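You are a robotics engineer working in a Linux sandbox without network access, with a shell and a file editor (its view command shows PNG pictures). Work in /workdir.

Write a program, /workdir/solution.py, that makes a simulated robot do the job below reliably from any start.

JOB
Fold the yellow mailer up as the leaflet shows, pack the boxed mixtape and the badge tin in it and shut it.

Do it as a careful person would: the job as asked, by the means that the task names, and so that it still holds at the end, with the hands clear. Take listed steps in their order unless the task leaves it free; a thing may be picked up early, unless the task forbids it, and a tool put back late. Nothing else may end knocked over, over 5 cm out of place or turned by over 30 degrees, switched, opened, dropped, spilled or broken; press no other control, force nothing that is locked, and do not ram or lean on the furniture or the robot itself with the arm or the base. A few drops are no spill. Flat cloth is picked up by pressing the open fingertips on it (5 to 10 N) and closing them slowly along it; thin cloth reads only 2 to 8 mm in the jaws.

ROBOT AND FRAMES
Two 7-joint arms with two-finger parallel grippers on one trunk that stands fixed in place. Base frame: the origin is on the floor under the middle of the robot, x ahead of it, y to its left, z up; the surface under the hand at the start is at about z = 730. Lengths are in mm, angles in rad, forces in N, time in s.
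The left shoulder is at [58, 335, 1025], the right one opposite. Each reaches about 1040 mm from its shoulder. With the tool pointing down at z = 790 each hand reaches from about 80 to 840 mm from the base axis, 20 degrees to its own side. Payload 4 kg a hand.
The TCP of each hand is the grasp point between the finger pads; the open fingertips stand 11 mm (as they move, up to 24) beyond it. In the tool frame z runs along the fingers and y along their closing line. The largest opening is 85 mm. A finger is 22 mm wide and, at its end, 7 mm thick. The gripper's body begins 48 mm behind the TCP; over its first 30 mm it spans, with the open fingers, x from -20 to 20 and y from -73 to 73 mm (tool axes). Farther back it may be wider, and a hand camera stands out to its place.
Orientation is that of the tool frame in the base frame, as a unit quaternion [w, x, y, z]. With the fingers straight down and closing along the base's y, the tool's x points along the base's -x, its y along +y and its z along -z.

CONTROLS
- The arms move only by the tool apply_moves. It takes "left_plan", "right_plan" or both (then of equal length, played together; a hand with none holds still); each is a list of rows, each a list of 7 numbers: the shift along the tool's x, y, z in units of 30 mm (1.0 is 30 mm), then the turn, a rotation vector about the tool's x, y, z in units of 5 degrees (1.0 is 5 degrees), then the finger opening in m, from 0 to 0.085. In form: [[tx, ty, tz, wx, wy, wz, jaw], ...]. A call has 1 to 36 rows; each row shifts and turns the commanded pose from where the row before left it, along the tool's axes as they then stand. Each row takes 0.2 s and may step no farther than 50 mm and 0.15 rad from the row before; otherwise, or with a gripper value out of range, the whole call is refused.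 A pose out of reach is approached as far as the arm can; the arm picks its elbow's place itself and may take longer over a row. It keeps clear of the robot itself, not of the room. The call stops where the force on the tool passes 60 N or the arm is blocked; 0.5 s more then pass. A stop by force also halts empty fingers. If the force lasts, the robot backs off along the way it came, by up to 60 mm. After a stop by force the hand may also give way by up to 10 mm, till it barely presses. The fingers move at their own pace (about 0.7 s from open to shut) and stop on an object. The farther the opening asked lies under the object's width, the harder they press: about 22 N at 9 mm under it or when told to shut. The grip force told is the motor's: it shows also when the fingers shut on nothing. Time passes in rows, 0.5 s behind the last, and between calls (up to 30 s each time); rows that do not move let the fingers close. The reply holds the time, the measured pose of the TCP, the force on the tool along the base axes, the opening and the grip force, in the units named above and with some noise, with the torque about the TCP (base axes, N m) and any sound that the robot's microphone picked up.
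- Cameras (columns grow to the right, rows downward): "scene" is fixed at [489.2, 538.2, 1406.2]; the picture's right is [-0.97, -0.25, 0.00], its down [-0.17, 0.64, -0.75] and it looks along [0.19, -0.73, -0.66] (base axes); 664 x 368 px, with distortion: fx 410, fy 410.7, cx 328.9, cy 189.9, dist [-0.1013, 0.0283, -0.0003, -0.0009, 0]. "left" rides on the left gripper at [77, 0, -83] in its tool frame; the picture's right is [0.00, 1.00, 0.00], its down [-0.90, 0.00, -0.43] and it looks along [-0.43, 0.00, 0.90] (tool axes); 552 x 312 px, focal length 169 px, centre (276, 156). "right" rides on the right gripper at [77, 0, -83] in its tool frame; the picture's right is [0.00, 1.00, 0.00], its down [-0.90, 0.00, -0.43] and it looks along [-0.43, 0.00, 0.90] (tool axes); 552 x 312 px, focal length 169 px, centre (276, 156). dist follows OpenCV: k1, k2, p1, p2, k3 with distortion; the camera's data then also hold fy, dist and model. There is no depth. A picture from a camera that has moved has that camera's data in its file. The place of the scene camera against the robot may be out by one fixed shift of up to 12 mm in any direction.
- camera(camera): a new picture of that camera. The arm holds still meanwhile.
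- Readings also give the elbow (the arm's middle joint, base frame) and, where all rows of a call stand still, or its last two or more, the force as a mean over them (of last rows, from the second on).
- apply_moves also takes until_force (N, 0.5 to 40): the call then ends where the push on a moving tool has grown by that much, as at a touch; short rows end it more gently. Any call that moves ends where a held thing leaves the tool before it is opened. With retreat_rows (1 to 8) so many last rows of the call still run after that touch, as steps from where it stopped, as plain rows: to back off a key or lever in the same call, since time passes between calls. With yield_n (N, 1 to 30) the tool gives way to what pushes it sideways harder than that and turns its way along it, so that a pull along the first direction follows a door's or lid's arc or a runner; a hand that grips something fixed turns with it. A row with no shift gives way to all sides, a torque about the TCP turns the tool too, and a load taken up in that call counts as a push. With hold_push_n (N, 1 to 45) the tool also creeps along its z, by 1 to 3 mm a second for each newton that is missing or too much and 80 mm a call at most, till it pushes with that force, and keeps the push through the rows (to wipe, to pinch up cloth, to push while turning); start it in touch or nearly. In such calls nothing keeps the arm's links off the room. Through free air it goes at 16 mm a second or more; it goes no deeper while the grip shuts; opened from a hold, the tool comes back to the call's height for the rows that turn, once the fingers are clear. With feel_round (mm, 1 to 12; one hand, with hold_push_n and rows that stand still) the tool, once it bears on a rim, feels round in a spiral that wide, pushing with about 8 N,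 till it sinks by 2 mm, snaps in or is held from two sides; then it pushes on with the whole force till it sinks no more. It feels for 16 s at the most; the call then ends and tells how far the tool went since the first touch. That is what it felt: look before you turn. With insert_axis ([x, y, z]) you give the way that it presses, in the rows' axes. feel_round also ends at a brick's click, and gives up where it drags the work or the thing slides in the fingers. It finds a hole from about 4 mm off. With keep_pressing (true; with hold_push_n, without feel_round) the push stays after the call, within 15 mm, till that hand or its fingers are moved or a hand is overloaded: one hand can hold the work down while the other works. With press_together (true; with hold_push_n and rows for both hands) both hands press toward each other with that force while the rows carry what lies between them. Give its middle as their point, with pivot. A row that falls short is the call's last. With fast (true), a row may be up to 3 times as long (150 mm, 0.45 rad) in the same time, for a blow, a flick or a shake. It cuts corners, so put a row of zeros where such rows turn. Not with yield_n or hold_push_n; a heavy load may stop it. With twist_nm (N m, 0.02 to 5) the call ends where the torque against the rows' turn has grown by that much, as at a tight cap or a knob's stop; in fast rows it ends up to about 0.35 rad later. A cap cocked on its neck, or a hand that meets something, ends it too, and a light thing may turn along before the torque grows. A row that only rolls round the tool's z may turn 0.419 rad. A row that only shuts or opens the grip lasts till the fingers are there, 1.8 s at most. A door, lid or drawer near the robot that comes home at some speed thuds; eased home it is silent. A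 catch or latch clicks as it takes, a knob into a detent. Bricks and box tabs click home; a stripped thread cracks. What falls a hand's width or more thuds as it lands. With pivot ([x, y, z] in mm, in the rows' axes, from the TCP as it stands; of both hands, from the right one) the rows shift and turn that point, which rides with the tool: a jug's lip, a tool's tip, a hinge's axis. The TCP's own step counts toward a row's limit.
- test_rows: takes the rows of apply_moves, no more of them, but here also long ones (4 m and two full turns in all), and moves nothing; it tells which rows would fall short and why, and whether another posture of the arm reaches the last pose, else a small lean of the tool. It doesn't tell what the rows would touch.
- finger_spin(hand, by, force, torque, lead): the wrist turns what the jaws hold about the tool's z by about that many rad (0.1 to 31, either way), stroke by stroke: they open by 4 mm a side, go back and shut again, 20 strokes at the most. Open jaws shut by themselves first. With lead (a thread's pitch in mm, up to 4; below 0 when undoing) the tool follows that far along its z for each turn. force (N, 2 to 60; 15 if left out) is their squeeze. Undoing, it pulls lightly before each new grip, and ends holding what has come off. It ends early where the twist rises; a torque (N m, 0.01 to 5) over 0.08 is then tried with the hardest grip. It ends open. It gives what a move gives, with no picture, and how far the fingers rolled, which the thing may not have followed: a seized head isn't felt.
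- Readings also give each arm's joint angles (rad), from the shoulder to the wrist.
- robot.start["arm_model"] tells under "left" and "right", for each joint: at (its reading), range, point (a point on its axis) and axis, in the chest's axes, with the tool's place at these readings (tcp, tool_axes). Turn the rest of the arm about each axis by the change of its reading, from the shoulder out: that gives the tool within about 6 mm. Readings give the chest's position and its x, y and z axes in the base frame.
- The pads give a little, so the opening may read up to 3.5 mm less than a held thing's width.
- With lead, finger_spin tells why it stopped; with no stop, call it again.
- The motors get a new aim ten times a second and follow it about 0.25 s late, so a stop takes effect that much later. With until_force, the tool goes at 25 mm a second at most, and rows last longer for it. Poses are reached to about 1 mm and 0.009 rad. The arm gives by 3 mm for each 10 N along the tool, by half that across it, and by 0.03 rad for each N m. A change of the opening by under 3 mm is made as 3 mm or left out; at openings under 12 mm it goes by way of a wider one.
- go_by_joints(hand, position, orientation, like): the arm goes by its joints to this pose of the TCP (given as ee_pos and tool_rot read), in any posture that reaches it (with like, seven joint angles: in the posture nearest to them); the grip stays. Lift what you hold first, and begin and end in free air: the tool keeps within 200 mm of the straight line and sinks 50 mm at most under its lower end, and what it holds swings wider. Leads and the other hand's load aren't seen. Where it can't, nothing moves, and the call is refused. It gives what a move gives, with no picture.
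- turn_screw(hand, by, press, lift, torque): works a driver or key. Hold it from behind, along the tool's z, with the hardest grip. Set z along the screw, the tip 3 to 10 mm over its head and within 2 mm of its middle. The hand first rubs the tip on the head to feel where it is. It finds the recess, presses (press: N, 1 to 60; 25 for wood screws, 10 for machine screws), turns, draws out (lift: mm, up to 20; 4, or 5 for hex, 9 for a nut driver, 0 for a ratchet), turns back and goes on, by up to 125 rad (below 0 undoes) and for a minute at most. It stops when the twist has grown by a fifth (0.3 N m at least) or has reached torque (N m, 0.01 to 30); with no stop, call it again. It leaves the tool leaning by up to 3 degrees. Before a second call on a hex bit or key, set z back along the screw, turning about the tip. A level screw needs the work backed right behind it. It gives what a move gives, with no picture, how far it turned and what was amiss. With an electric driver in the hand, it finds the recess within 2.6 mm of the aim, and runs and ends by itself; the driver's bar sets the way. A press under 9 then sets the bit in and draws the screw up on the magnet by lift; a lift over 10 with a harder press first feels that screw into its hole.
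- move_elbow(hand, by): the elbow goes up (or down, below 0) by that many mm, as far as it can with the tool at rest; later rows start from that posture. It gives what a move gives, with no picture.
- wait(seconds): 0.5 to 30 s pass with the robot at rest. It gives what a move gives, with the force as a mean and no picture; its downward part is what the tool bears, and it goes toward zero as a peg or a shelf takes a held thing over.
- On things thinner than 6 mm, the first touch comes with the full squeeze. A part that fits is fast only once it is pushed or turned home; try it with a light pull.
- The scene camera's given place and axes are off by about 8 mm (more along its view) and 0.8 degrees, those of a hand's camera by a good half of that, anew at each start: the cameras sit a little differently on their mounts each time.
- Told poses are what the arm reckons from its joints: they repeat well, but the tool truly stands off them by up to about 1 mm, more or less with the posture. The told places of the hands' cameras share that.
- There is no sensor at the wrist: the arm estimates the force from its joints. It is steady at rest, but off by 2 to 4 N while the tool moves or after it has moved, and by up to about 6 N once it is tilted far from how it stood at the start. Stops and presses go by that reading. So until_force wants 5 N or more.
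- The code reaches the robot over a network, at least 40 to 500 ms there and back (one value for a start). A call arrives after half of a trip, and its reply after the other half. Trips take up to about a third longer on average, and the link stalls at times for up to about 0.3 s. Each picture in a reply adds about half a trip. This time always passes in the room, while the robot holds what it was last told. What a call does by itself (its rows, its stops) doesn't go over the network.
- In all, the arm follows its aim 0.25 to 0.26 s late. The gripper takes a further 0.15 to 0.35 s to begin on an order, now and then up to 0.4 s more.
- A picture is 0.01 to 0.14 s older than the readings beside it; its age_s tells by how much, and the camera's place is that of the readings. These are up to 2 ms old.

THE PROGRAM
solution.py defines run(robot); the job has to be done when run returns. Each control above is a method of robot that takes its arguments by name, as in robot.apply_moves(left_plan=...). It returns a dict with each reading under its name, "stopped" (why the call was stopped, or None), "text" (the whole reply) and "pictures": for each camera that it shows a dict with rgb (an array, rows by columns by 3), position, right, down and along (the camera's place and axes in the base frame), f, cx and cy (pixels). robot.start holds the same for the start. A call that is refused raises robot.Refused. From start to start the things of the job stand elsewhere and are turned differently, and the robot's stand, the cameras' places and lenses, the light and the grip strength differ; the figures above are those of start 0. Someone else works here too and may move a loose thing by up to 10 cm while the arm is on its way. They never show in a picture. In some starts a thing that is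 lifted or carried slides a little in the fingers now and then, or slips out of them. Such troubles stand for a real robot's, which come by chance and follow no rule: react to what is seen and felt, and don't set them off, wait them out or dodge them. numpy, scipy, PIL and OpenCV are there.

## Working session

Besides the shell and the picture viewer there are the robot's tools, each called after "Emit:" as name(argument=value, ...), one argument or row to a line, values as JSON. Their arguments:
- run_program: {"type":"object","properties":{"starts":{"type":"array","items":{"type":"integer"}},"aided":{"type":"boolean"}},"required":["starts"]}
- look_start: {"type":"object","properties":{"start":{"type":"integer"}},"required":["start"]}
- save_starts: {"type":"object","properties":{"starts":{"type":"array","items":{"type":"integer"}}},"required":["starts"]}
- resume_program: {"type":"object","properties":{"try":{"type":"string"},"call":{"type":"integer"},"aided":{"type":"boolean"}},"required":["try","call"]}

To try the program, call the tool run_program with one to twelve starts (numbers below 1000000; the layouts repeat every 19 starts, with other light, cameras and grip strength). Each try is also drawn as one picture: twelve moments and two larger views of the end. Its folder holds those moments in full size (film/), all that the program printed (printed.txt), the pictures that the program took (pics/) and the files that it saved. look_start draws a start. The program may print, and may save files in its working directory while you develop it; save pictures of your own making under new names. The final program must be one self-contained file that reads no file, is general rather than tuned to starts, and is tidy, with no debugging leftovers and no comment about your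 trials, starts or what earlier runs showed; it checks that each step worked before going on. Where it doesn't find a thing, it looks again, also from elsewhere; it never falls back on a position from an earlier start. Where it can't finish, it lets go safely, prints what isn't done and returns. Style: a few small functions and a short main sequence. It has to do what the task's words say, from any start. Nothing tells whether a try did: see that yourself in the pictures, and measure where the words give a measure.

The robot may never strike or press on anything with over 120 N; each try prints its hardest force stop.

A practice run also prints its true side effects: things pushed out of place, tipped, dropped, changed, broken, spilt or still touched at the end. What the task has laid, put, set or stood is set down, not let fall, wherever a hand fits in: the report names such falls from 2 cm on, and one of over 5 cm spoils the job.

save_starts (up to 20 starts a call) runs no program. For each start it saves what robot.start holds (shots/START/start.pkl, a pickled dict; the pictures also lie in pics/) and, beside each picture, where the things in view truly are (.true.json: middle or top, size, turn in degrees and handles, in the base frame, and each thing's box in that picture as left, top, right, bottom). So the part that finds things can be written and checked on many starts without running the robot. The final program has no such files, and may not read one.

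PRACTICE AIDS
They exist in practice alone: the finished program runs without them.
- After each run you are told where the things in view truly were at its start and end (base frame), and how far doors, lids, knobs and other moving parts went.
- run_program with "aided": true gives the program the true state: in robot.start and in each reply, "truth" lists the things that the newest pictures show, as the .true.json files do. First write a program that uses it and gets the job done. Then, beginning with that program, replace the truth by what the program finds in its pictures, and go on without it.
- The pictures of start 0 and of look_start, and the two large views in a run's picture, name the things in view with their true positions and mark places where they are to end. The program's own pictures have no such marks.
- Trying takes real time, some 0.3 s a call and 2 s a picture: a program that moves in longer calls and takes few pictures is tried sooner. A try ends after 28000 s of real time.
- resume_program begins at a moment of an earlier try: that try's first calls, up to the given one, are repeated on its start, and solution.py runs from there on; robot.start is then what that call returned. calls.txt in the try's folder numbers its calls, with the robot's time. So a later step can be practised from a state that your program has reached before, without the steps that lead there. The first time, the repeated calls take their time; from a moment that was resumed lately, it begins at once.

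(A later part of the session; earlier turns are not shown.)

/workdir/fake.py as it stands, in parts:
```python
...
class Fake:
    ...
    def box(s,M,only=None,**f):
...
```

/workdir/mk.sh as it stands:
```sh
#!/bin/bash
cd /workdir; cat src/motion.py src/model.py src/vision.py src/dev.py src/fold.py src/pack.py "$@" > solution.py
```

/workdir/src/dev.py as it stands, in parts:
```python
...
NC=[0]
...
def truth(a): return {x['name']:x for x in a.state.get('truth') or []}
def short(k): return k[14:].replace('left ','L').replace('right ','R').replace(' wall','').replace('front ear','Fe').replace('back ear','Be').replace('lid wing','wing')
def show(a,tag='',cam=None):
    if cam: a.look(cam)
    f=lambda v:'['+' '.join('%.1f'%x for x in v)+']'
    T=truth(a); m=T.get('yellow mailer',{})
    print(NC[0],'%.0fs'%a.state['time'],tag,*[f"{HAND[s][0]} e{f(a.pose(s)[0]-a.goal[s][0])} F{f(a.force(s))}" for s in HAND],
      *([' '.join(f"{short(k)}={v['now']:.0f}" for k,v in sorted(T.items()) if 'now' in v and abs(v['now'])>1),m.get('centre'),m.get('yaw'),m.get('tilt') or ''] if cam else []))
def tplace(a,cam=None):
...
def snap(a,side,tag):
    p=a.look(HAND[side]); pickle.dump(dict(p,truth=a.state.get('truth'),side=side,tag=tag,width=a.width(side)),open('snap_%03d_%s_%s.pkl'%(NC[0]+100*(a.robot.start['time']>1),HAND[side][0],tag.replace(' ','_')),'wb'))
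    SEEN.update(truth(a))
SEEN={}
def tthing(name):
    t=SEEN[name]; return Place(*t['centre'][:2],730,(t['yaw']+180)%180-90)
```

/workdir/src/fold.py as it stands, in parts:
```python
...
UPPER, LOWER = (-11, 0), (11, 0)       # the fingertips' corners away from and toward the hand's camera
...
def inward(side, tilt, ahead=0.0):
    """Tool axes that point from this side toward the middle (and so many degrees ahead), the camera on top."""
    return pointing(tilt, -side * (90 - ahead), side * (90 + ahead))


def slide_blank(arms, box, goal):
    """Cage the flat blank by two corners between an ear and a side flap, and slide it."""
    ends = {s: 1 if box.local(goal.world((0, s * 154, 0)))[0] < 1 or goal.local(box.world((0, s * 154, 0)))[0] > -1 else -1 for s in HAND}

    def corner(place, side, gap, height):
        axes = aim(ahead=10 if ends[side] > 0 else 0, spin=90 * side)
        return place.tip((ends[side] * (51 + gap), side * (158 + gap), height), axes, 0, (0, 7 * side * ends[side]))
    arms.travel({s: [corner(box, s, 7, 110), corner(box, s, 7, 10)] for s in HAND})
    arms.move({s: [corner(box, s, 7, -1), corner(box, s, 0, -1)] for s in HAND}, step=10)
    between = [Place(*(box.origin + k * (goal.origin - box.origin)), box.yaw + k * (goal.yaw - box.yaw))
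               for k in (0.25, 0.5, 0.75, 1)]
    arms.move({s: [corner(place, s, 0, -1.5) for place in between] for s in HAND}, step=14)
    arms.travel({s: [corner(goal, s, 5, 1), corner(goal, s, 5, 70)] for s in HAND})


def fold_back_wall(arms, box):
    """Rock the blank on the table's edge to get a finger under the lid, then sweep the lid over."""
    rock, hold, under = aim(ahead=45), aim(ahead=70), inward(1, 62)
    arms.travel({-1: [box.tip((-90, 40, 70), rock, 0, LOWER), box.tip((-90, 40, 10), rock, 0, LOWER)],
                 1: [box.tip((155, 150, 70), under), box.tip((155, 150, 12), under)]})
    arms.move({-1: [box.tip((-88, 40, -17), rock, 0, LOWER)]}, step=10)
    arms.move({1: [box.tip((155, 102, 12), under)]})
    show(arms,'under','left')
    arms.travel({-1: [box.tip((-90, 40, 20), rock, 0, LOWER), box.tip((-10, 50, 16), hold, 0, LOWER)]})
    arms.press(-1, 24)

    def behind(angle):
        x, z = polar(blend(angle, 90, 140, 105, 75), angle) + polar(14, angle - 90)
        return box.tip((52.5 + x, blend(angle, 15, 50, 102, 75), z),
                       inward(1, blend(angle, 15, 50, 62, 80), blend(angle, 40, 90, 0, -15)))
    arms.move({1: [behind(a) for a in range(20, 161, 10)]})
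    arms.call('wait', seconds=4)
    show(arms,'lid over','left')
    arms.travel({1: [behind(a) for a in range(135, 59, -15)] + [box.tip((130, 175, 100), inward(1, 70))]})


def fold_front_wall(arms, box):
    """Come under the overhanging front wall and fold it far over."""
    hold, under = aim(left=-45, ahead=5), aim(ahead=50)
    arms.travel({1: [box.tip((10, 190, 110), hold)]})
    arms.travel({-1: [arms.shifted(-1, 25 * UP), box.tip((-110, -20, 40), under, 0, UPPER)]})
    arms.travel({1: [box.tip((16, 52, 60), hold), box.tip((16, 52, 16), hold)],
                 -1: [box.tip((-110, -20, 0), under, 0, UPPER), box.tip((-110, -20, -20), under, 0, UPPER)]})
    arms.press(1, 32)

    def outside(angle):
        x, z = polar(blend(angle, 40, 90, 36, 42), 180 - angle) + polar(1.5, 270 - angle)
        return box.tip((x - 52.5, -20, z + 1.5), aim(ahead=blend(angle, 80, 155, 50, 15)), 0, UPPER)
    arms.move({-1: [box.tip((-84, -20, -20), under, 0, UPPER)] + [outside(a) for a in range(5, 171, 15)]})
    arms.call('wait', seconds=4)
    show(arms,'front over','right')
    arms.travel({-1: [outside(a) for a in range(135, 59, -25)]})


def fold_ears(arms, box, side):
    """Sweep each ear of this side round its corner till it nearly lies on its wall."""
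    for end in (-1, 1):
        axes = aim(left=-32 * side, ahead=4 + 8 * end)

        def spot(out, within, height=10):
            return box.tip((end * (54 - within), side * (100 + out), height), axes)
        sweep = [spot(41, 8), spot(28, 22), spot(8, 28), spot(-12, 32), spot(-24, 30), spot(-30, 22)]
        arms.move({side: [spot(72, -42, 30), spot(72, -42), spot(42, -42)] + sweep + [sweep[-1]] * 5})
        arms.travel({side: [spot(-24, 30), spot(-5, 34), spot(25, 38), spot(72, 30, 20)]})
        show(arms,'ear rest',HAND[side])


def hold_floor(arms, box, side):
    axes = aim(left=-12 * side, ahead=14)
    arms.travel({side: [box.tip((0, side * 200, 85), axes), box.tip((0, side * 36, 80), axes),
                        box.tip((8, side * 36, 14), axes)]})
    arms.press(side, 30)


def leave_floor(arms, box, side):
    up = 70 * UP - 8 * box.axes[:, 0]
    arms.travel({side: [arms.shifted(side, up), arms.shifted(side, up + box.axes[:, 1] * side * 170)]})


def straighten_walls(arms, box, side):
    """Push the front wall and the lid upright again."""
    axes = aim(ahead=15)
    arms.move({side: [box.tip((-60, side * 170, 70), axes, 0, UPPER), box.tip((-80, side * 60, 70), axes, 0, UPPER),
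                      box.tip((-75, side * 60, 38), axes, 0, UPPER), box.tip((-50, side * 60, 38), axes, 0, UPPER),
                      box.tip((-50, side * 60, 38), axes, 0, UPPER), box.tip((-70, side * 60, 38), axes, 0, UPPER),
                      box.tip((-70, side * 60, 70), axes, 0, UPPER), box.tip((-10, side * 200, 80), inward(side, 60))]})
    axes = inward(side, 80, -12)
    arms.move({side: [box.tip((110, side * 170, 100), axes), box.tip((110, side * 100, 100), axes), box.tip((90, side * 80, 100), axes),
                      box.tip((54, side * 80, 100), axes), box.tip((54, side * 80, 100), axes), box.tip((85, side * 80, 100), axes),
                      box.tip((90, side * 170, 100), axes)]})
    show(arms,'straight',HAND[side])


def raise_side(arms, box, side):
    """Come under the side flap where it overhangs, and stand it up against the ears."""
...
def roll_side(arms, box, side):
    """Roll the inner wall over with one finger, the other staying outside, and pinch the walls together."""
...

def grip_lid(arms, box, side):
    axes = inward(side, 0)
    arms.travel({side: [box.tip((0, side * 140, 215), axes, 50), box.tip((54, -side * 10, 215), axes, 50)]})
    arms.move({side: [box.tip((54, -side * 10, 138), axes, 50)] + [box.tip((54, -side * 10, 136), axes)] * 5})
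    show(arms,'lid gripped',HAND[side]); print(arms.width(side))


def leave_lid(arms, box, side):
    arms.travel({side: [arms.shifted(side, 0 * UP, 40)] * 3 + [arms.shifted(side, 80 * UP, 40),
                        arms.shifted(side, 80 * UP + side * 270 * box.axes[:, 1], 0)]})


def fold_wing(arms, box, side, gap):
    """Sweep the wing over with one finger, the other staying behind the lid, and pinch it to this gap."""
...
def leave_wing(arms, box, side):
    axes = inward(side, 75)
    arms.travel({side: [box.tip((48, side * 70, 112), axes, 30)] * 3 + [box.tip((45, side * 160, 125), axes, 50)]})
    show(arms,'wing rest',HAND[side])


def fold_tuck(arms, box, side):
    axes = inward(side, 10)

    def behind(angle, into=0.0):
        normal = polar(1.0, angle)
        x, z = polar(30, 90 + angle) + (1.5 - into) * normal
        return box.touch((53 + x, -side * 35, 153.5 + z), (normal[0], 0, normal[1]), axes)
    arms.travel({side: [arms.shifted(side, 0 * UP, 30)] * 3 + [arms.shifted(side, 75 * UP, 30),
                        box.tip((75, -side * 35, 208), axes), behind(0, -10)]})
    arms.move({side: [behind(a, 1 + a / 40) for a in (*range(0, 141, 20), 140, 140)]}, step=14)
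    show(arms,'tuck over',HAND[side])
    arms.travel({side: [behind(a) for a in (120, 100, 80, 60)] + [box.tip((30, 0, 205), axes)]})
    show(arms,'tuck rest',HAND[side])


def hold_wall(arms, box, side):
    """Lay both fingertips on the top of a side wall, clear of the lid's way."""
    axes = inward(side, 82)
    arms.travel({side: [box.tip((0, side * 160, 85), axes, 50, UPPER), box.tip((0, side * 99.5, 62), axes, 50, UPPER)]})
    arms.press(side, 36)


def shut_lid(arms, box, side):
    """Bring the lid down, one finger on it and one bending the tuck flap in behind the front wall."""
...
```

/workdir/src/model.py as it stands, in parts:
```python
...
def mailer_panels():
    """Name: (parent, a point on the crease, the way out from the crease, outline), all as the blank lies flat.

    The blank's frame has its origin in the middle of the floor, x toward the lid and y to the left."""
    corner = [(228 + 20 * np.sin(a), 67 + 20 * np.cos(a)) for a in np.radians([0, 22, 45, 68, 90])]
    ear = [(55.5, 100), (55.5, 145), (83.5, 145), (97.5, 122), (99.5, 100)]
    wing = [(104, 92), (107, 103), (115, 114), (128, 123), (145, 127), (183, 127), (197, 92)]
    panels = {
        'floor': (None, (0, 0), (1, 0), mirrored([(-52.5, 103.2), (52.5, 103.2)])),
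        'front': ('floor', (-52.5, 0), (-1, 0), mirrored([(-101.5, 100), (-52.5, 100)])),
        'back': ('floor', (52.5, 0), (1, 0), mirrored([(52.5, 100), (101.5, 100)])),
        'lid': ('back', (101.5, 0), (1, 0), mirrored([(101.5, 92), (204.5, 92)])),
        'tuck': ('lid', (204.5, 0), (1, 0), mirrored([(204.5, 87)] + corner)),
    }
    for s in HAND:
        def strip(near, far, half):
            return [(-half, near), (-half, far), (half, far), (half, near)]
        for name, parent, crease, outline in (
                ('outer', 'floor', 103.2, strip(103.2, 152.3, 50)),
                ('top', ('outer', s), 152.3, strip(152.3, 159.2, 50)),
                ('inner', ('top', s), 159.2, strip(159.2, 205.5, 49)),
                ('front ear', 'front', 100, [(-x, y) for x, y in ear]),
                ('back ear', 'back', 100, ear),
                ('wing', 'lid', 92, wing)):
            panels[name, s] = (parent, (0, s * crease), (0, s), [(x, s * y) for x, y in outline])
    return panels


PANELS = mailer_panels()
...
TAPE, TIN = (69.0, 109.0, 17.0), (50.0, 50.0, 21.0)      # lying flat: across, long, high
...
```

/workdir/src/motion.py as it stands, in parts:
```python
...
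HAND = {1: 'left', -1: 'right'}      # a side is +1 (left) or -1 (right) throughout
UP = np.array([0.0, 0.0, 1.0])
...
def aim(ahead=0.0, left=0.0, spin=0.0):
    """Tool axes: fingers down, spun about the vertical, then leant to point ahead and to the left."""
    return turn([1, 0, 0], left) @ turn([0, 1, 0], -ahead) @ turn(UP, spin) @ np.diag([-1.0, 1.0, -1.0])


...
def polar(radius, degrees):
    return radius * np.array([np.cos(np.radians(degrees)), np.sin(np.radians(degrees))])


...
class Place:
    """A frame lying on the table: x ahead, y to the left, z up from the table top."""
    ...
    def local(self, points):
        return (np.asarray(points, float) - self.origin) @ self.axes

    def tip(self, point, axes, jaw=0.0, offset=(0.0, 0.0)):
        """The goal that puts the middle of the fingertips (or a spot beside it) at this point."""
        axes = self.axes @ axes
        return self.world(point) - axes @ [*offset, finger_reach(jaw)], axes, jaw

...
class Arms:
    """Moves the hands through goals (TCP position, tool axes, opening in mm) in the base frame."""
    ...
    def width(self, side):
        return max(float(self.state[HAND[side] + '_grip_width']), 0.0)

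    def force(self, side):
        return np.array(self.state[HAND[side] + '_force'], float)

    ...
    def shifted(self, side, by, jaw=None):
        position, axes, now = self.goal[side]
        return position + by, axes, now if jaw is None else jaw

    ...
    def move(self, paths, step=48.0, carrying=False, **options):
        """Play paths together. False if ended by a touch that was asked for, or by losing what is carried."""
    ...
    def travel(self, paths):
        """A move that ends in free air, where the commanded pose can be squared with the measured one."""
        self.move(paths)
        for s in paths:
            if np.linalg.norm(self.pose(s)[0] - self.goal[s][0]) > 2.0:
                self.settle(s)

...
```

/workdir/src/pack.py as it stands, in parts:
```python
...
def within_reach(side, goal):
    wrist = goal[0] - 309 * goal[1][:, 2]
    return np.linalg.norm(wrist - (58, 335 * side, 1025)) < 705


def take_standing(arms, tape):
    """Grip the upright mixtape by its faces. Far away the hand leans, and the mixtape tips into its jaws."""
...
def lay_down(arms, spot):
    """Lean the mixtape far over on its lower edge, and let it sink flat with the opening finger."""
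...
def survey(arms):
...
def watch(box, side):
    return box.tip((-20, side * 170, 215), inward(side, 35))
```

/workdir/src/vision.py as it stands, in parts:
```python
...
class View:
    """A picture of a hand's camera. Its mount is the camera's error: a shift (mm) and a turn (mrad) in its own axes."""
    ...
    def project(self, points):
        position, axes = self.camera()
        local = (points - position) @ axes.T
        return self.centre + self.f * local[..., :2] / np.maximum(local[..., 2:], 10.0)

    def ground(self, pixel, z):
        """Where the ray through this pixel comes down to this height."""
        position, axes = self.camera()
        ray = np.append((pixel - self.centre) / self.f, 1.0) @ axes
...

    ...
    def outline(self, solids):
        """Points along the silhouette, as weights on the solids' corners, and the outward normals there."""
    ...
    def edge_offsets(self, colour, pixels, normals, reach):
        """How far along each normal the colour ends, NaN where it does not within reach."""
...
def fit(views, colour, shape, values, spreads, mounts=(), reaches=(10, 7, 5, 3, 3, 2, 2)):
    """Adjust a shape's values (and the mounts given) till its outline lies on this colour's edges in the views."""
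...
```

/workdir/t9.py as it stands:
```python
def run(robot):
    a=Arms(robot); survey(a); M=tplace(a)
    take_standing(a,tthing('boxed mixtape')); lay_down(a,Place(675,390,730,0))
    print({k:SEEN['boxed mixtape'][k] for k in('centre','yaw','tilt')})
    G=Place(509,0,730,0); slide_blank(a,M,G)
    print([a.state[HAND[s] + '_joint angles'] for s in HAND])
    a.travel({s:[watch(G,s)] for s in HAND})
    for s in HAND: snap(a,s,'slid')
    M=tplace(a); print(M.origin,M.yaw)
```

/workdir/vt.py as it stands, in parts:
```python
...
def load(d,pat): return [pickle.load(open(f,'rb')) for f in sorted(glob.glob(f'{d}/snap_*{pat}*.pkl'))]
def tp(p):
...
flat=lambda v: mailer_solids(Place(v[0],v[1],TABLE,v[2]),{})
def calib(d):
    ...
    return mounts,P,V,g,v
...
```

View /workdir/v/a.png

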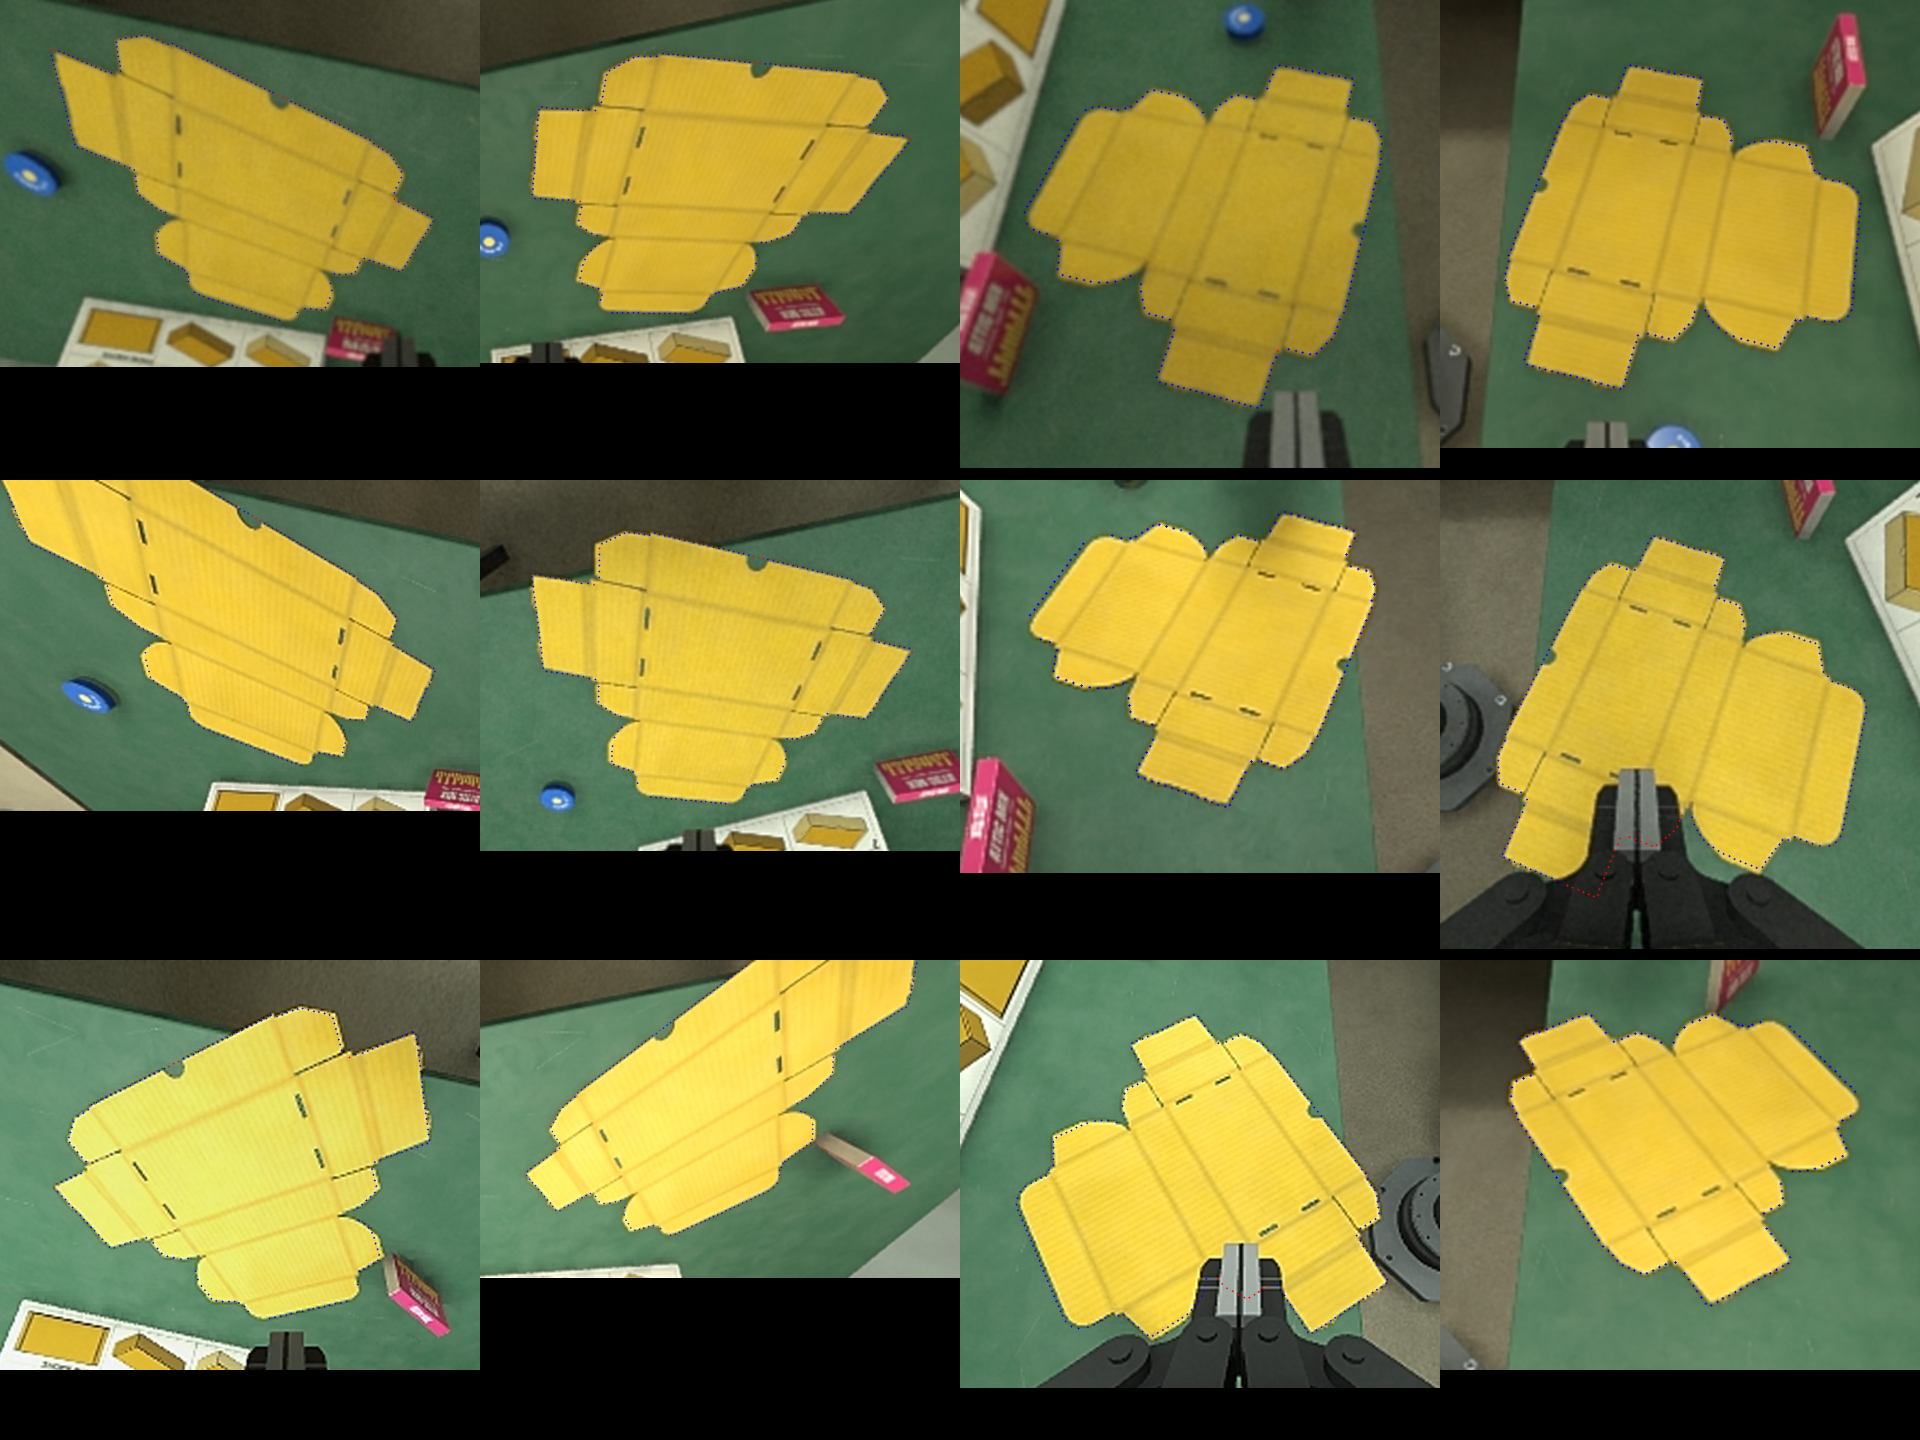

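```bash
cd /workdir; cat > vr.py <<'E'
from vt import *
from collections import defaultdict
R=defaultdict(list); names=[(n,k) for n,p in PANELS.items() for z in (0,1) for k in range(len(p[3]))]
loc=np.vstack(flat((0,0,0)))
sw=[]
for d in sys.argv[1:]:
    mounts,P,V,g,v=calib(d)
    for p in load(d,'slid')+P:
        m=mounts[p['side']].copy(); w=View(p,m); t=tp(p)
        fit([w],'yellow',flat,t,[.01,.01,.01],[m],reaches=(5,3,2,2))
        S=flat(t); W,n=w.outline(S); C=np.vstack(S); px=W@w.project(C); gp=w.edge_offsets('yellow',px,n,2)
        sw.append(np.nanmedian(gp))
        for wi,q,ni,e in zip(W,px,n,gp):
            if np.isnan(e): continue
            i,j=np.nonzero(wi)[0]; z=(wi@C)[2]; a=w.ground(q,z); b=w.ground(q+ni*e,z)
            A,B=loc[i,:2],loc[j,:2]; L=np.linalg.norm(B-A)
            if L<1: continue
            t2=(B-A)/L; nn=np.array([t2[1],-t2[0]]); dl=(Place(0,0,0,t[2]).local(b-a))[:2]; o=(Place(0,0,0,t[2]).local(w.ground(q+ni,z)-a))[:2]
            if nn@o<0: nn=-nn
            key=tuple(sorted([(round(A[0]),abs(round(A[1]))),(round(B[0]),abs(round(B[1])))]))
            R[key].append((dl@nn,z>731.5,e))
print(np.round(sw,2))
for k,v in sorted(R.items()):
    v=np.array(v); top=v[:,1]>0
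    print(k,len(v),'%.2f'%np.median(v[:,0]),'top %.2f (%d) bottom %.2f'%(np.median(v[top,0]) if top.any() else 9,top.sum(),np.median(v[~top,0]) if (~top).any() else 9))
E
python3 vr.py runs/040_start{1,2,9}
```

```text
[-0.01  0.    0.04  0.03  0.03  0.02 -0.02  0.15 -0.01  0.01  0.04  0.12  0.09 -0.06  0.   -0.02  0.05  0.03]
((-102, 100), (-102, 100)) 596 -0.20 top -0.31 (313) bottom -0.13
((-102, 100), (-52, 100)) 1 0.14 top 9.00 (0) bottom 0.14
((-100, 100), (-98, 122)) 111 0.20 top 0.12 (59) bottom 0.29
((-98, 122), (-84, 145)) 142 0.50 top 0.49 (92) bottom 0.50
((-84, 145), (-56, 145)) 153 1.60 top 1.38 (86) bottom 1.73
((-50, 103), (-50, 152)) 19 2.79 top 2.85 (12) bottom 2.74
((-50, 152), (-50, 159)) 24 0.19 top 0.07 (15) bottom 0.67
((-49, 159), (-49, 206)) 200 -0.25 top -0.25 (89) bottom -0.25
((-49, 206), (49, 206)) 476 -0.17 top -0.11 (386) bottom -0.43
((49, 159), (49, 206)) 250 -0.24 top -0.41 (221) bottom 0.63
((50, 103), (50, 152)) 27 2.77 top 2.78 (25) bottom -1.44
((50, 152), (50, 159)) 25 0.36 top 0.36 (23) bottom -0.41
((56, 145), (84, 145)) 130 2.29 top 2.58 (76) bottom 2.03
((84, 145), (98, 122)) 134 1.00 top 0.99 (130) bottom 1.23
((98, 122), (100, 100)) 60 0.43 top 0.43 (60) bottom 9.00
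((102, 92), (204, 92)) 29 0.40 top 0.78 (20) bottom 0.22
((107, 103), (115, 114)) 38 -0.25 top 1.04 (17) bottom -0.79
((115, 114), (128, 123)) 69 -0.70 top -0.04 (25) bottom -1.27
((128, 123), (145, 127)) 72 1.63 top 2.32 (32) bottom 0.81
((145, 127), (183, 127)) 183 3.67 top 3.85 (95) bottom 3.10
((183, 127), (197, 92)) 197 0.51 top 0.51 (197) bottom 9.00
((204, 87), (228, 87)) 94 0.67 top 1.24 (54) bottom -0.02
((204, 92), (204, 92)) 4 0.08 top 0.08 (4) bottom 9.00
((228, 87), (235, 86)) 20 -0.73 top -0.23 (10) bottom -0.90
((235, 86), (242, 81)) 22 -1.80 top -1.77 (21) bottom -2.45
((242, 81), (247, 74)) 24 -2.03 top -2.03 (24) bottom 9.00
((247, 74), (248, 67)) 23 -1.77 top -1.77 (23) bottom 9.00
((248, 67), (248, 67)) 349 -2.15 top -2.15 (349) bottom 9.00
```

```bash
cd /workdir; python3 - <<'E'
s=open('/workdir/src/model.py').read()
s=s.replace("corner = [(228 + 20 * np.sin(a)","corner = [(226 + 20 * np.sin(a)")
s=s.replace("[(55.5, 100), (55.5, 145), (83.5, 145), (97.5, 122), (99.5, 100)]","[(55.5, 100), (55.5, 147), (83.5, 147), (98, 122), (100, 100)]")
s=s.replace("(128, 123), (145, 127), (183, 127), (197, 92)","(128, 123), (147, 130.5), (183, 130.5), (197, 92)")
open('/workdir/src/model.py','w').write(s)
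E
sed -i 's/side \* (158 + gap)/side * (159 + gap)/' src/fold.py
./mk.sh t9.py; python3 vr.py runs/040_start{1,2,9} | awk '{print}' | cut -c1-90;  python3 vt.py runs/040_start{1,2,9}
```

```text
[ 0.04  0.01  0.01  0.03  0.05  0.04  0.01  0.   -0.01  0.01  0.02  0.02 -0.01 -0.02 -0.02
((-102, 100), (-102, 100)) 593 -0.10 top -0.18 (312) bottom -0.04
((-100, 100), (-98, 122)) 111 -0.18 top -0.30 (59) bottom -0.08
((-98, 122), (-84, 147)) 147 0.03 top 0.04 (96) bottom 0.01
((-84, 147), (-56, 147)) 152 0.16 top 0.18 (85) bottom 0.12
((-50, 103), (-50, 152)) 6 2.83 top 2.87 (3) bottom 2.79
((-50, 152), (-50, 159)) 24 0.30 top 0.07 (15) bottom 0.79
((-49, 159), (-49, 206)) 202 -0.20 top -0.20 (88) bottom -0.18
((-49, 206), (49, 206)) 478 0.20 top 0.24 (388) bottom -0.02
((49, 159), (49, 206)) 250 -0.17 top -0.27 (221) bottom 0.37
((50, 103), (50, 152)) 16 2.92 top 2.92 (16) bottom 9.00
((50, 152), (50, 159)) 25 0.56 top 0.56 (23) bottom -0.18
((56, 147), (84, 147)) 130 0.81 top 1.17 (76) bottom 0.69
((84, 147), (98, 122)) 139 0.54 top 0.50 (135) bottom 0.95
((98, 122), (100, 100)) 57 0.14 top 0.14 (57) bottom 9.00
((102, 92), (204, 92)) 27 0.37 top 0.18 (18) bottom 1.03
((107, 103), (115, 114)) 36 -0.24 top 0.90 (17) bottom -0.84
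((115, 114), (128, 123)) 69 -0.74 top -0.06 (25) bottom -1.32
((128, 123), (147, 130)) 93 0.41 top 1.11 (42) bottom 0.00
((147, 130), (183, 130)) 172 1.15 top 1.48 (91) bottom 0.82
((183, 130), (197, 92)) 204 -0.12 top -0.12 (204) bottom 9.00
((204, 87), (226, 87)) 84 0.77 top 1.09 (44) bottom 0.28
((204, 92), (204, 92)) 6 -0.67 top -0.67 (6) bottom 9.00
((226, 87), (233, 86)) 20 0.08 top 0.53 (10) bottom -0.25
((233, 86), (240, 81)) 22 -0.75 top -0.66 (21) bottom -0.99
((240, 81), (245, 74)) 24 -0.98 top -0.98 (24) bottom 9.00
((245, 74), (246, 67)) 23 -0.66 top -0.66 (23) bottom 9.00
((246, 67), (246, 67)) 349 -0.23 top -0.23 (349) bottom 9.00
runs/040_start1 [626.  24. -15.] [624.2   18.91 -14.68] [622.68  18.37 -14.94] [-4.51  0.26 11.6  -4.27  3.96  4.31] [ 2.15 -5.45  3.39  0.79  5.36 -0.99] 0.9987888071531624 1.292884349822998
edge [490.33   0.   730.  ] 0.23301189312749992 [np.float64(491.09766442748), np.float64(489.7284410969803)]
[512.01   2.78   0.49] [508.   1.   0.]
[511.46   1.69   0.23] [508.   1.   0.]
runs/040_start2 [ 594. -136.  -20.] [ 593.54 -138.47  -21.02] [ 594.   -139.8   -21.02] [-2.45 -2.91  3.52 -0.11  0.57  9.19] [ 0.7  -7.99  4.7   5.47  6.46  4.32] 0.9984548928393421 1.2349350452423096
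edge [486.26   0.   730.  ] -0.00602255317395639 [np.float64(485.6336803299596), np.float64(487.13576007326)]
[508.34  -2.08   0.16] [509.12  -1.26  -0.03]
[509.48  -0.37  -0.06] [509.12  -1.26  -0.03]
runs/040_start9 [602. 104.  30.] [604.85 106.38  31.42] [604.68 106.72  31.37] [ 0.3  -0.82  1.37  2.9  -5.93  1.36] [ 4.2  -0.74  4.05  1.43 -8.65  8.36] 0.9986517390859132 1.2079651355743408
edge [487.27   0.   730.  ] 0.13944811682715477 [np.float64(487.179219648737), np.float64(487.26565175314505)]
[509.7    1.24  -0.62] [508.33   1.    -0.85]
[509.5    2.11  -0.76] [508.33   1.    -0.85]
```

```bash
cd /workdir; cat >> src/pack.py <<'E'


def take_flat(arms, side, thing, size):
    """Grip a lying thing across its width, by the upper part of its edges."""
    def grip(height, jaw):
        return *thing.tip((0, 0, size[2] - 10 + height), aim(spin=90 * side), size[0])[:2], jaw
    arms.travel({side: [grip(110, 85)]})
    snap(arms,side,'over flat')
    arms.move({side: [grip(25, 85), grip(0, 85), grip(0, 85)] + [grip(0, 0)] * 4}, step=30)
    show(arms,'gripped'); print(arms.width(side))
    return arms.move({side: [arms.shifted(side, 25 * UP)]}, carrying=True)


def draw_near(arms, side, thing, size):
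    """Reach behind a lying thing that is too far away to grip, and draw it toward the shoulder."""
    away = thing.origin[:2] - (58, 335 * side)
    line = Place(*thing.origin, np.degrees(np.arctan2(away[1], away[0])))
    behind = np.abs(line.axes[:, 0] @ thing.axes[:, :2]) @ size[:2] / 2 if size[0] != size[1] else size[0] / 2

    def hook(x, z, tilt):
        return line.tip((x, 0, z), aim(ahead=tilt, spin=20 * side), 24, LOWER)
    tilt = next(t for t in range(10, 50, 5) if within_reach(side, hook(behind + 28, 4, t)))
    arms.travel({side: [hook(behind - 20, 90, tilt), hook(behind + 28, 50, tilt), hook(behind + 28, 4, tilt)]})
    end = behind + 660 - np.linalg.norm(away)
    arms.move({side: [hook(end, 4, 10)]}, step=18)
    arms.travel({side: [hook(end + 15, 6, 10), hook(end + 15, 100, 10)]})


def put_in(arms, box, side, y, size):
    """Lower what the hand holds into the mailer, leaning it clear of the lid, and let go just over the floor."""
    def holding(rise, jaw=0.0, out=0.0):
        x, z = polar(rise, 99)
        return *box.tip((4 + x, y + side * out, 22 + z), aim(ahead=9, spin=90 * side), size[0])[:2], jaw
    arms.move({side: [holding(55, 0, 190), holding(55)]}, step=35, carrying=True)
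    show(arms,'over box',HAND[side])
    arms.move({side: [holding(0)]}, step=12, carrying=True)
    show(arms,'in box',HAND[side])
    arms.move({side: [holding(0, size[0] + 6)] * 4})
    show(arms,'let go',HAND[side])
    arms.travel({side: [holding(70, size[0] + 6), holding(110, size[0] + 6, 40)]})
    snap(arms,side,'packed')
E
cat >> src/fold.py <<'E'


def leave_wall(arms, box, side):
    arms.travel({side: [arms.shifted(side, 20 * UP), arms.shifted(side, 40 * UP + side * 80 * box.axes[:, 1])]})
E
python3 - <<'E'
s=open('/workdir/src/fold.py').read()
s=s.replace("""    arms.travel({s: [corner(goal, s, 5, 1), corner(goal, s, 5, 70)] for s in HAND})
""","""    arms.travel({s: [corner(goal, s, 5, 1), corner(goal, s, 5, 20)] for s in HAND})
    for s in HAND: snap(arms,s,'near')
""")
s=s.replace("    arms.travel({-1: [outside(a) for a in range(135, 59, -25)]})","    arms.travel({-1: [outside(a) for a in range(135, 59, -25)] + [box.tip((-90, -60, 90), aim(ahead=30))]})")
s=s.replace('''def grip_lid(arms, box, side):
    axes = inward(side, 0)
    arms.travel({side: [box.tip((0, side * 140, 215), axes, 50), box.tip((54, -side * 10, 215), axes, 50)]})
    arms.move({side: [box.tip((54, -side * 10, 138), axes, 50)] + [box.tip((54, -side * 10, 136), axes)] * 5})''','''def grip_lid(arms, box, side, top=54):
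    axes = inward(side, 0)
    arms.travel({side: [box.tip((0, side * 140, 220), axes, 70), box.tip((top, -side * 10, 220), axes, 70),
                        box.tip((top, -side * 10, 190), axes, 70)]})
    arms.move({side: [box.tip((54, -side * 10, 145), axes, 70)] + [box.tip((54, -side * 10, 136), axes)] * 5})''')
import re
for tag in ("'under','left'","'lid over','left'","'front over','right'","'straight',HAND[side]","'wing rest',HAND[side]","'tuck over',HAND[side]"):
    s=s.replace("    show(arms,%s)\n"%tag,"")
s=s.replace("        show(arms,'ear rest',HAND[side])\n","")
open('/workdir/src/fold.py','w').write(s)
E
cat > t10.py <<'E'
def look(a,box,side,tag):
    a.travel({side:[watch(box,side)]}); snap(a,side,tag)
    T=truth(a); M=tplace(a) if 'yellow mailer' in T else box
    print(NC[0],'%.0fs'%a.state['time'],tag,M.origin[:2],'%.1f'%M.yaw,' '.join(f"{short(k)}={v['now']:.0f}" for k,v in sorted(T.items()) if 'now' in v and abs(v['now'])>1),a.force(-side))
    return M
def lidtop():
    return 53+147*np.sin(np.radians(90-SEEN['yellow mailer back wall']['now']-SEEN['yellow mailer lid']['now']))
def run(robot):
    a=Arms(robot); survey(a); M=tplace(a)
    take_standing(a,tthing('boxed mixtape')); lay_down(a,Place(675,390,730,0))
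    G=Place(512,0,730,0); slide_blank(a,M,G)
    a.travel({s:[watch(G,s)] for s in HAND}); look(a,G,1,'slid'); M=look(a,G,-1,'slid')
    steps(a,M)
def steps(a,M):
    fold_back_wall(a,M); M=look(a,M,1,'back')
    fold_front_wall(a,M); M=look(a,M,-1,'front')
    fold_ears(a,M,-1); M=look(a,M,-1,'ears')
    straighten_walls(a,M,-1); M=look(a,M,-1,'straight')
    raise_side(a,M,-1); roll_side(a,M,-1); M=look(a,M,-1,'side')
    leave_floor(a,M,1); hold_floor(a,M,-1); M=look(a,M,1,'swapped')
    fold_ears(a,M,1); M=look(a,M,1,'ears')
    raise_side(a,M,1); roll_side(a,M,1); leave_floor(a,M,-1); M=look(a,M,1,'side')
    G=Place(557,0,730,0); grip_lid(a,M,1); a.move({1:[G.tip((54,-10,136),inward(1,0))]},step=15); leave_lid(a,G,1); M=look(a,G,1,'tray')
    packing(a,M)
def packing(a,M):
    hold_wall(a,M,-1); take_flat(a,1,tthing('boxed mixtape'),TAPE); put_in(a,M,1,30,TAPE); leave_wall(a,M,-1); M=look(a,M,1,'tape in')
    M=look(a,M,-1,'tape in'); tin=Place(*tthing('badge tin').origin)
    if not within_reach(-1,tin.tip((0,0,10),aim())):
        draw_near(a,-1,tin,TIN); snap(a,-1,'drawn'); tin=Place(*tthing('badge tin').origin)
    hold_wall(a,M,1); take_flat(a,-1,tin,TIN); put_in(a,M,-1,-54,TIN); leave_wall(a,M,1); look(a,M,1,'tin in'); M=look(a,M,-1,'tin in')
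    print([(M.local(SEEN[n]['centre']),SEEN[n]['yaw'],SEEN[n]['tilt']) for n in('boxed mixtape','badge tin')])
    closing(a,M)
def closing(a,M):
    grip_lid(a,M,-1,lidtop()); fold_wing(a,M,1,8); leave_wing(a,M,1); leave_lid(a,M,-1); M=look(a,M,1,'wing')
    grip_lid(a,M,1,lidtop()); fold_wing(a,M,-1,0); fold_tuck(a,M,1); leave_wing(a,M,-1); look(a,M,1,'tuck'); M=look(a,M,-1,'tuck')
    hold_wall(a,M,-1); shut_lid(a,M,1); leave_wall(a,M,-1); look(a,M,1,'shut'); look(a,M,-1,'shut')
E
./mk.sh t10.py; python3 fake.py "
W=lambda s:a.travel({s:[watch(M,s)]})
W(1);W(-1); fold_back_wall(a,M); F.box(M,back=86,back_ear=-22); W(1); F.box(M,['lid','wing','back'],back=86,back_ear=-22); fold_front_wall(a,M); F.box(M,back=86,front=86,back_ear=-22,front_ear=-20); W(-1); F.obst={}; fold_ears(a,M,-1); W(-1); straighten_walls(a,M,-1); W(-1); raise_side(a,M,-1); roll_side(a,M,-1)
F.box(M,back=90,front=90,Rback_ear=90,Rfront_ear=90,Router=90,Rtop=90,Rinner=90); W(-1);leave_floor(a,M,1); hold_floor(a,M,-1); W(1); F.obst={}; fold_ears(a,M,1); raise_side(a,M,1); roll_side(a,M,1)
k=dict(back=90,front=90,back_ear=90,front_ear=90,outer=90,top=90,inner=90); F.box(M,**k); leave_floor(a,M,-1); W(1); M=Place(557,0,730,0); F.box(M,**k); print('pack')
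hold_wall(a,M,-1); take_flat(a,1,Place(672,390,730,3),TAPE); put_in(a,M,1,30,TAPE); leave_wall(a,M,-1); W(1);W(-1); draw_near(a,-1,Place(822,-286,730),TIN); hold_wall(a,M,1); take_flat(a,-1,Place(720,-290,730),TIN); put_in(a,M,-1,-54,TIN); leave_wall(a,M,1); W(1); W(-1)
grip_lid(a,M,-1,70); fold_wing(a,M,1,8); leave_wing(a,M,1); leave_lid(a,M,-1); W(1); F.obst={};grip_lid(a,M,1,70); fold_wing(a,M,-1,0); fold_tuck(a,M,1); leave_wing(a,M,-1);F.box(M,wing=92,tuck=70,**k); W(1);W(-1); hold_wall(a,M,-1); shut_lid(a,M,1)
" | grep -v "^0\|^\[" | cut -c1-200
```

```text
9 fold_back_wall 497 {'hands': 8.8}
14 fold_front_wall 507 {'l:Lwing': 2.8}
15 fold_front_wall 509 {'l:Lwing': 2.5}
16 fold_front_wall 509 {'l:Lwing': 2.7}
35 leave_floor 540 {'l:Lwing': 6.4}
37 hold_floor 535 {'r:Rtop': 3.4, 'r:Rinner': 3.4, 'r:Router': 7.4}
38 hold_floor 535 {'r:Router': 7.4, 'r:Rtop': 3.4, 'r:Rinner': 3.4}
46 roll_side 579 {'hands': 24.6}
pack
52 hold_wall 634 {'r:Rwing': 3.0}
53 hold_wall 635 {'r:Router': -1.1, 'r:Rtop': -0.2, 'r:Rinner': 1.4, 'r:Rwing': 3.9, 'r:Rfront ear': -0.1, 'r:Rback ear': -0.1}
54 hold_wall 635 {'r:Router': -1.1, 'r:Rtop': 0.4, 'r:Rinner': 1.4, 'r:Rfront ear': -0.1, 'r:Rback ear': -0.1, 'r:Rwing': 7.4}
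56 take_flat 716 {'left table': -0.6}
59 put_in 743 {'l:lid': -0.4, 'l:tuck': 7.0}
60 put_in 745 {'l:front': -0.6, 'l:back': -0.7, 'l:lid': -0.8}
61 put_in 747 {'l:front': 4.7, 'l:lid': -0.6, 'l:tuck': -1.1}
62 leave_wall 654 {'r:Rwing': 2.7}
65 draw_near 730 {'right table': 1.3}
66 draw_near 732 {'right table': 1.3}
68 hold_wall 634 {'l:Lwing': 3.0}
69 hold_wall 635 {'l:Louter': -1.1, 'l:Ltop': -0.2, 'l:Linner': 1.4, 'l:Lwing': 3.9, 'l:Lfront ear': -0.1, 'l:Lback ear': -0.1}
70 hold_wall 635 {'l:Louter': -1.1, 'l:Ltop': 0.4, 'l:Linner': 1.4, 'l:Lfront ear': -0.1, 'l:Lback ear': -0.1, 'l:Lwing': 7.4}
75 put_in 743 {'r:lid': 0.5, 'r:tuck': 7.2}
76 put_in 745 {'r:front': -0.4, 'r:back': 5.4, 'r:lid': -1.1}
77 put_in 747 {'r:lid': -0.9, 'r:tuck': 0.7}
78 leave_wall 654 {'l:Lwing': 2.7}
82 grip_lid 591 {'r:tuck': -0.3, 'r:lid': -0.6}
83 fold_wing 607 {'l:Lwing': 0.2}
84 fold_wing 608 {'l:Lwing': -0.7, 'l:lid': 1.5}
8.0
85 leave_wing 614 {'l:Lwing': 1.1}
86 leave_lid 596 {'r:tuck': 0.7}
93 fold_tuck 626 {'hands': 18.7}
98 hold_wall 634 {'r:Rwing': 3.8}
99 hold_wall 635 {'r:Router': -1.1, 'r:Rtop': -0.2, 'r:Rinner': 1.4, 'r:Rwing': 3.7, 'r:Rfront ear': -0.1, 'r:Rback ear': -0.1}
100 hold_wall 635 {'r:Router': -1.1, 'r:Rtop': 0.4, 'r:Rinner': 1.4, 'r:Rfront ear': -0.1, 'r:Rback ear': -0.1, 'r:Rwing': 3.8}
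101 shut_lid 644 {'l:lid': 2.4, 'l:tuck': 2.4}
102 shut_lid 645 {'l:lid': -0.4, 'l:tuck': -0.9}
103 shut_lid 648 {'l:front': 5.5, 'l:tuck': 2.1}
time 260.0 calls 104
```

```bash
cd /workdir; python3 - <<'E'
s=open('/workdir/src/fold.py').read()
s=s.replace("hold, under = aim(left=-45, ahead=5), aim(ahead=50)","hold, under = aim(left=-45, ahead=9), aim(ahead=50)")
s=s.replace("arms.travel({1: [box.tip((10, 190, 110), hold)]})","arms.travel({1: [box.tip((-15, 190, 130), hold)]})")
s=s.replace("{1: [box.tip((16, 52, 60), hold), box.tip((16, 52, 16), hold)],","{1: [box.tip((-5, 52, 70), hold), box.tip((16, 52, 16), hold)],")
open('/workdir/src/fold.py','w').write(s)
E
./mk.sh t10.py
```

```text
(no output)
```

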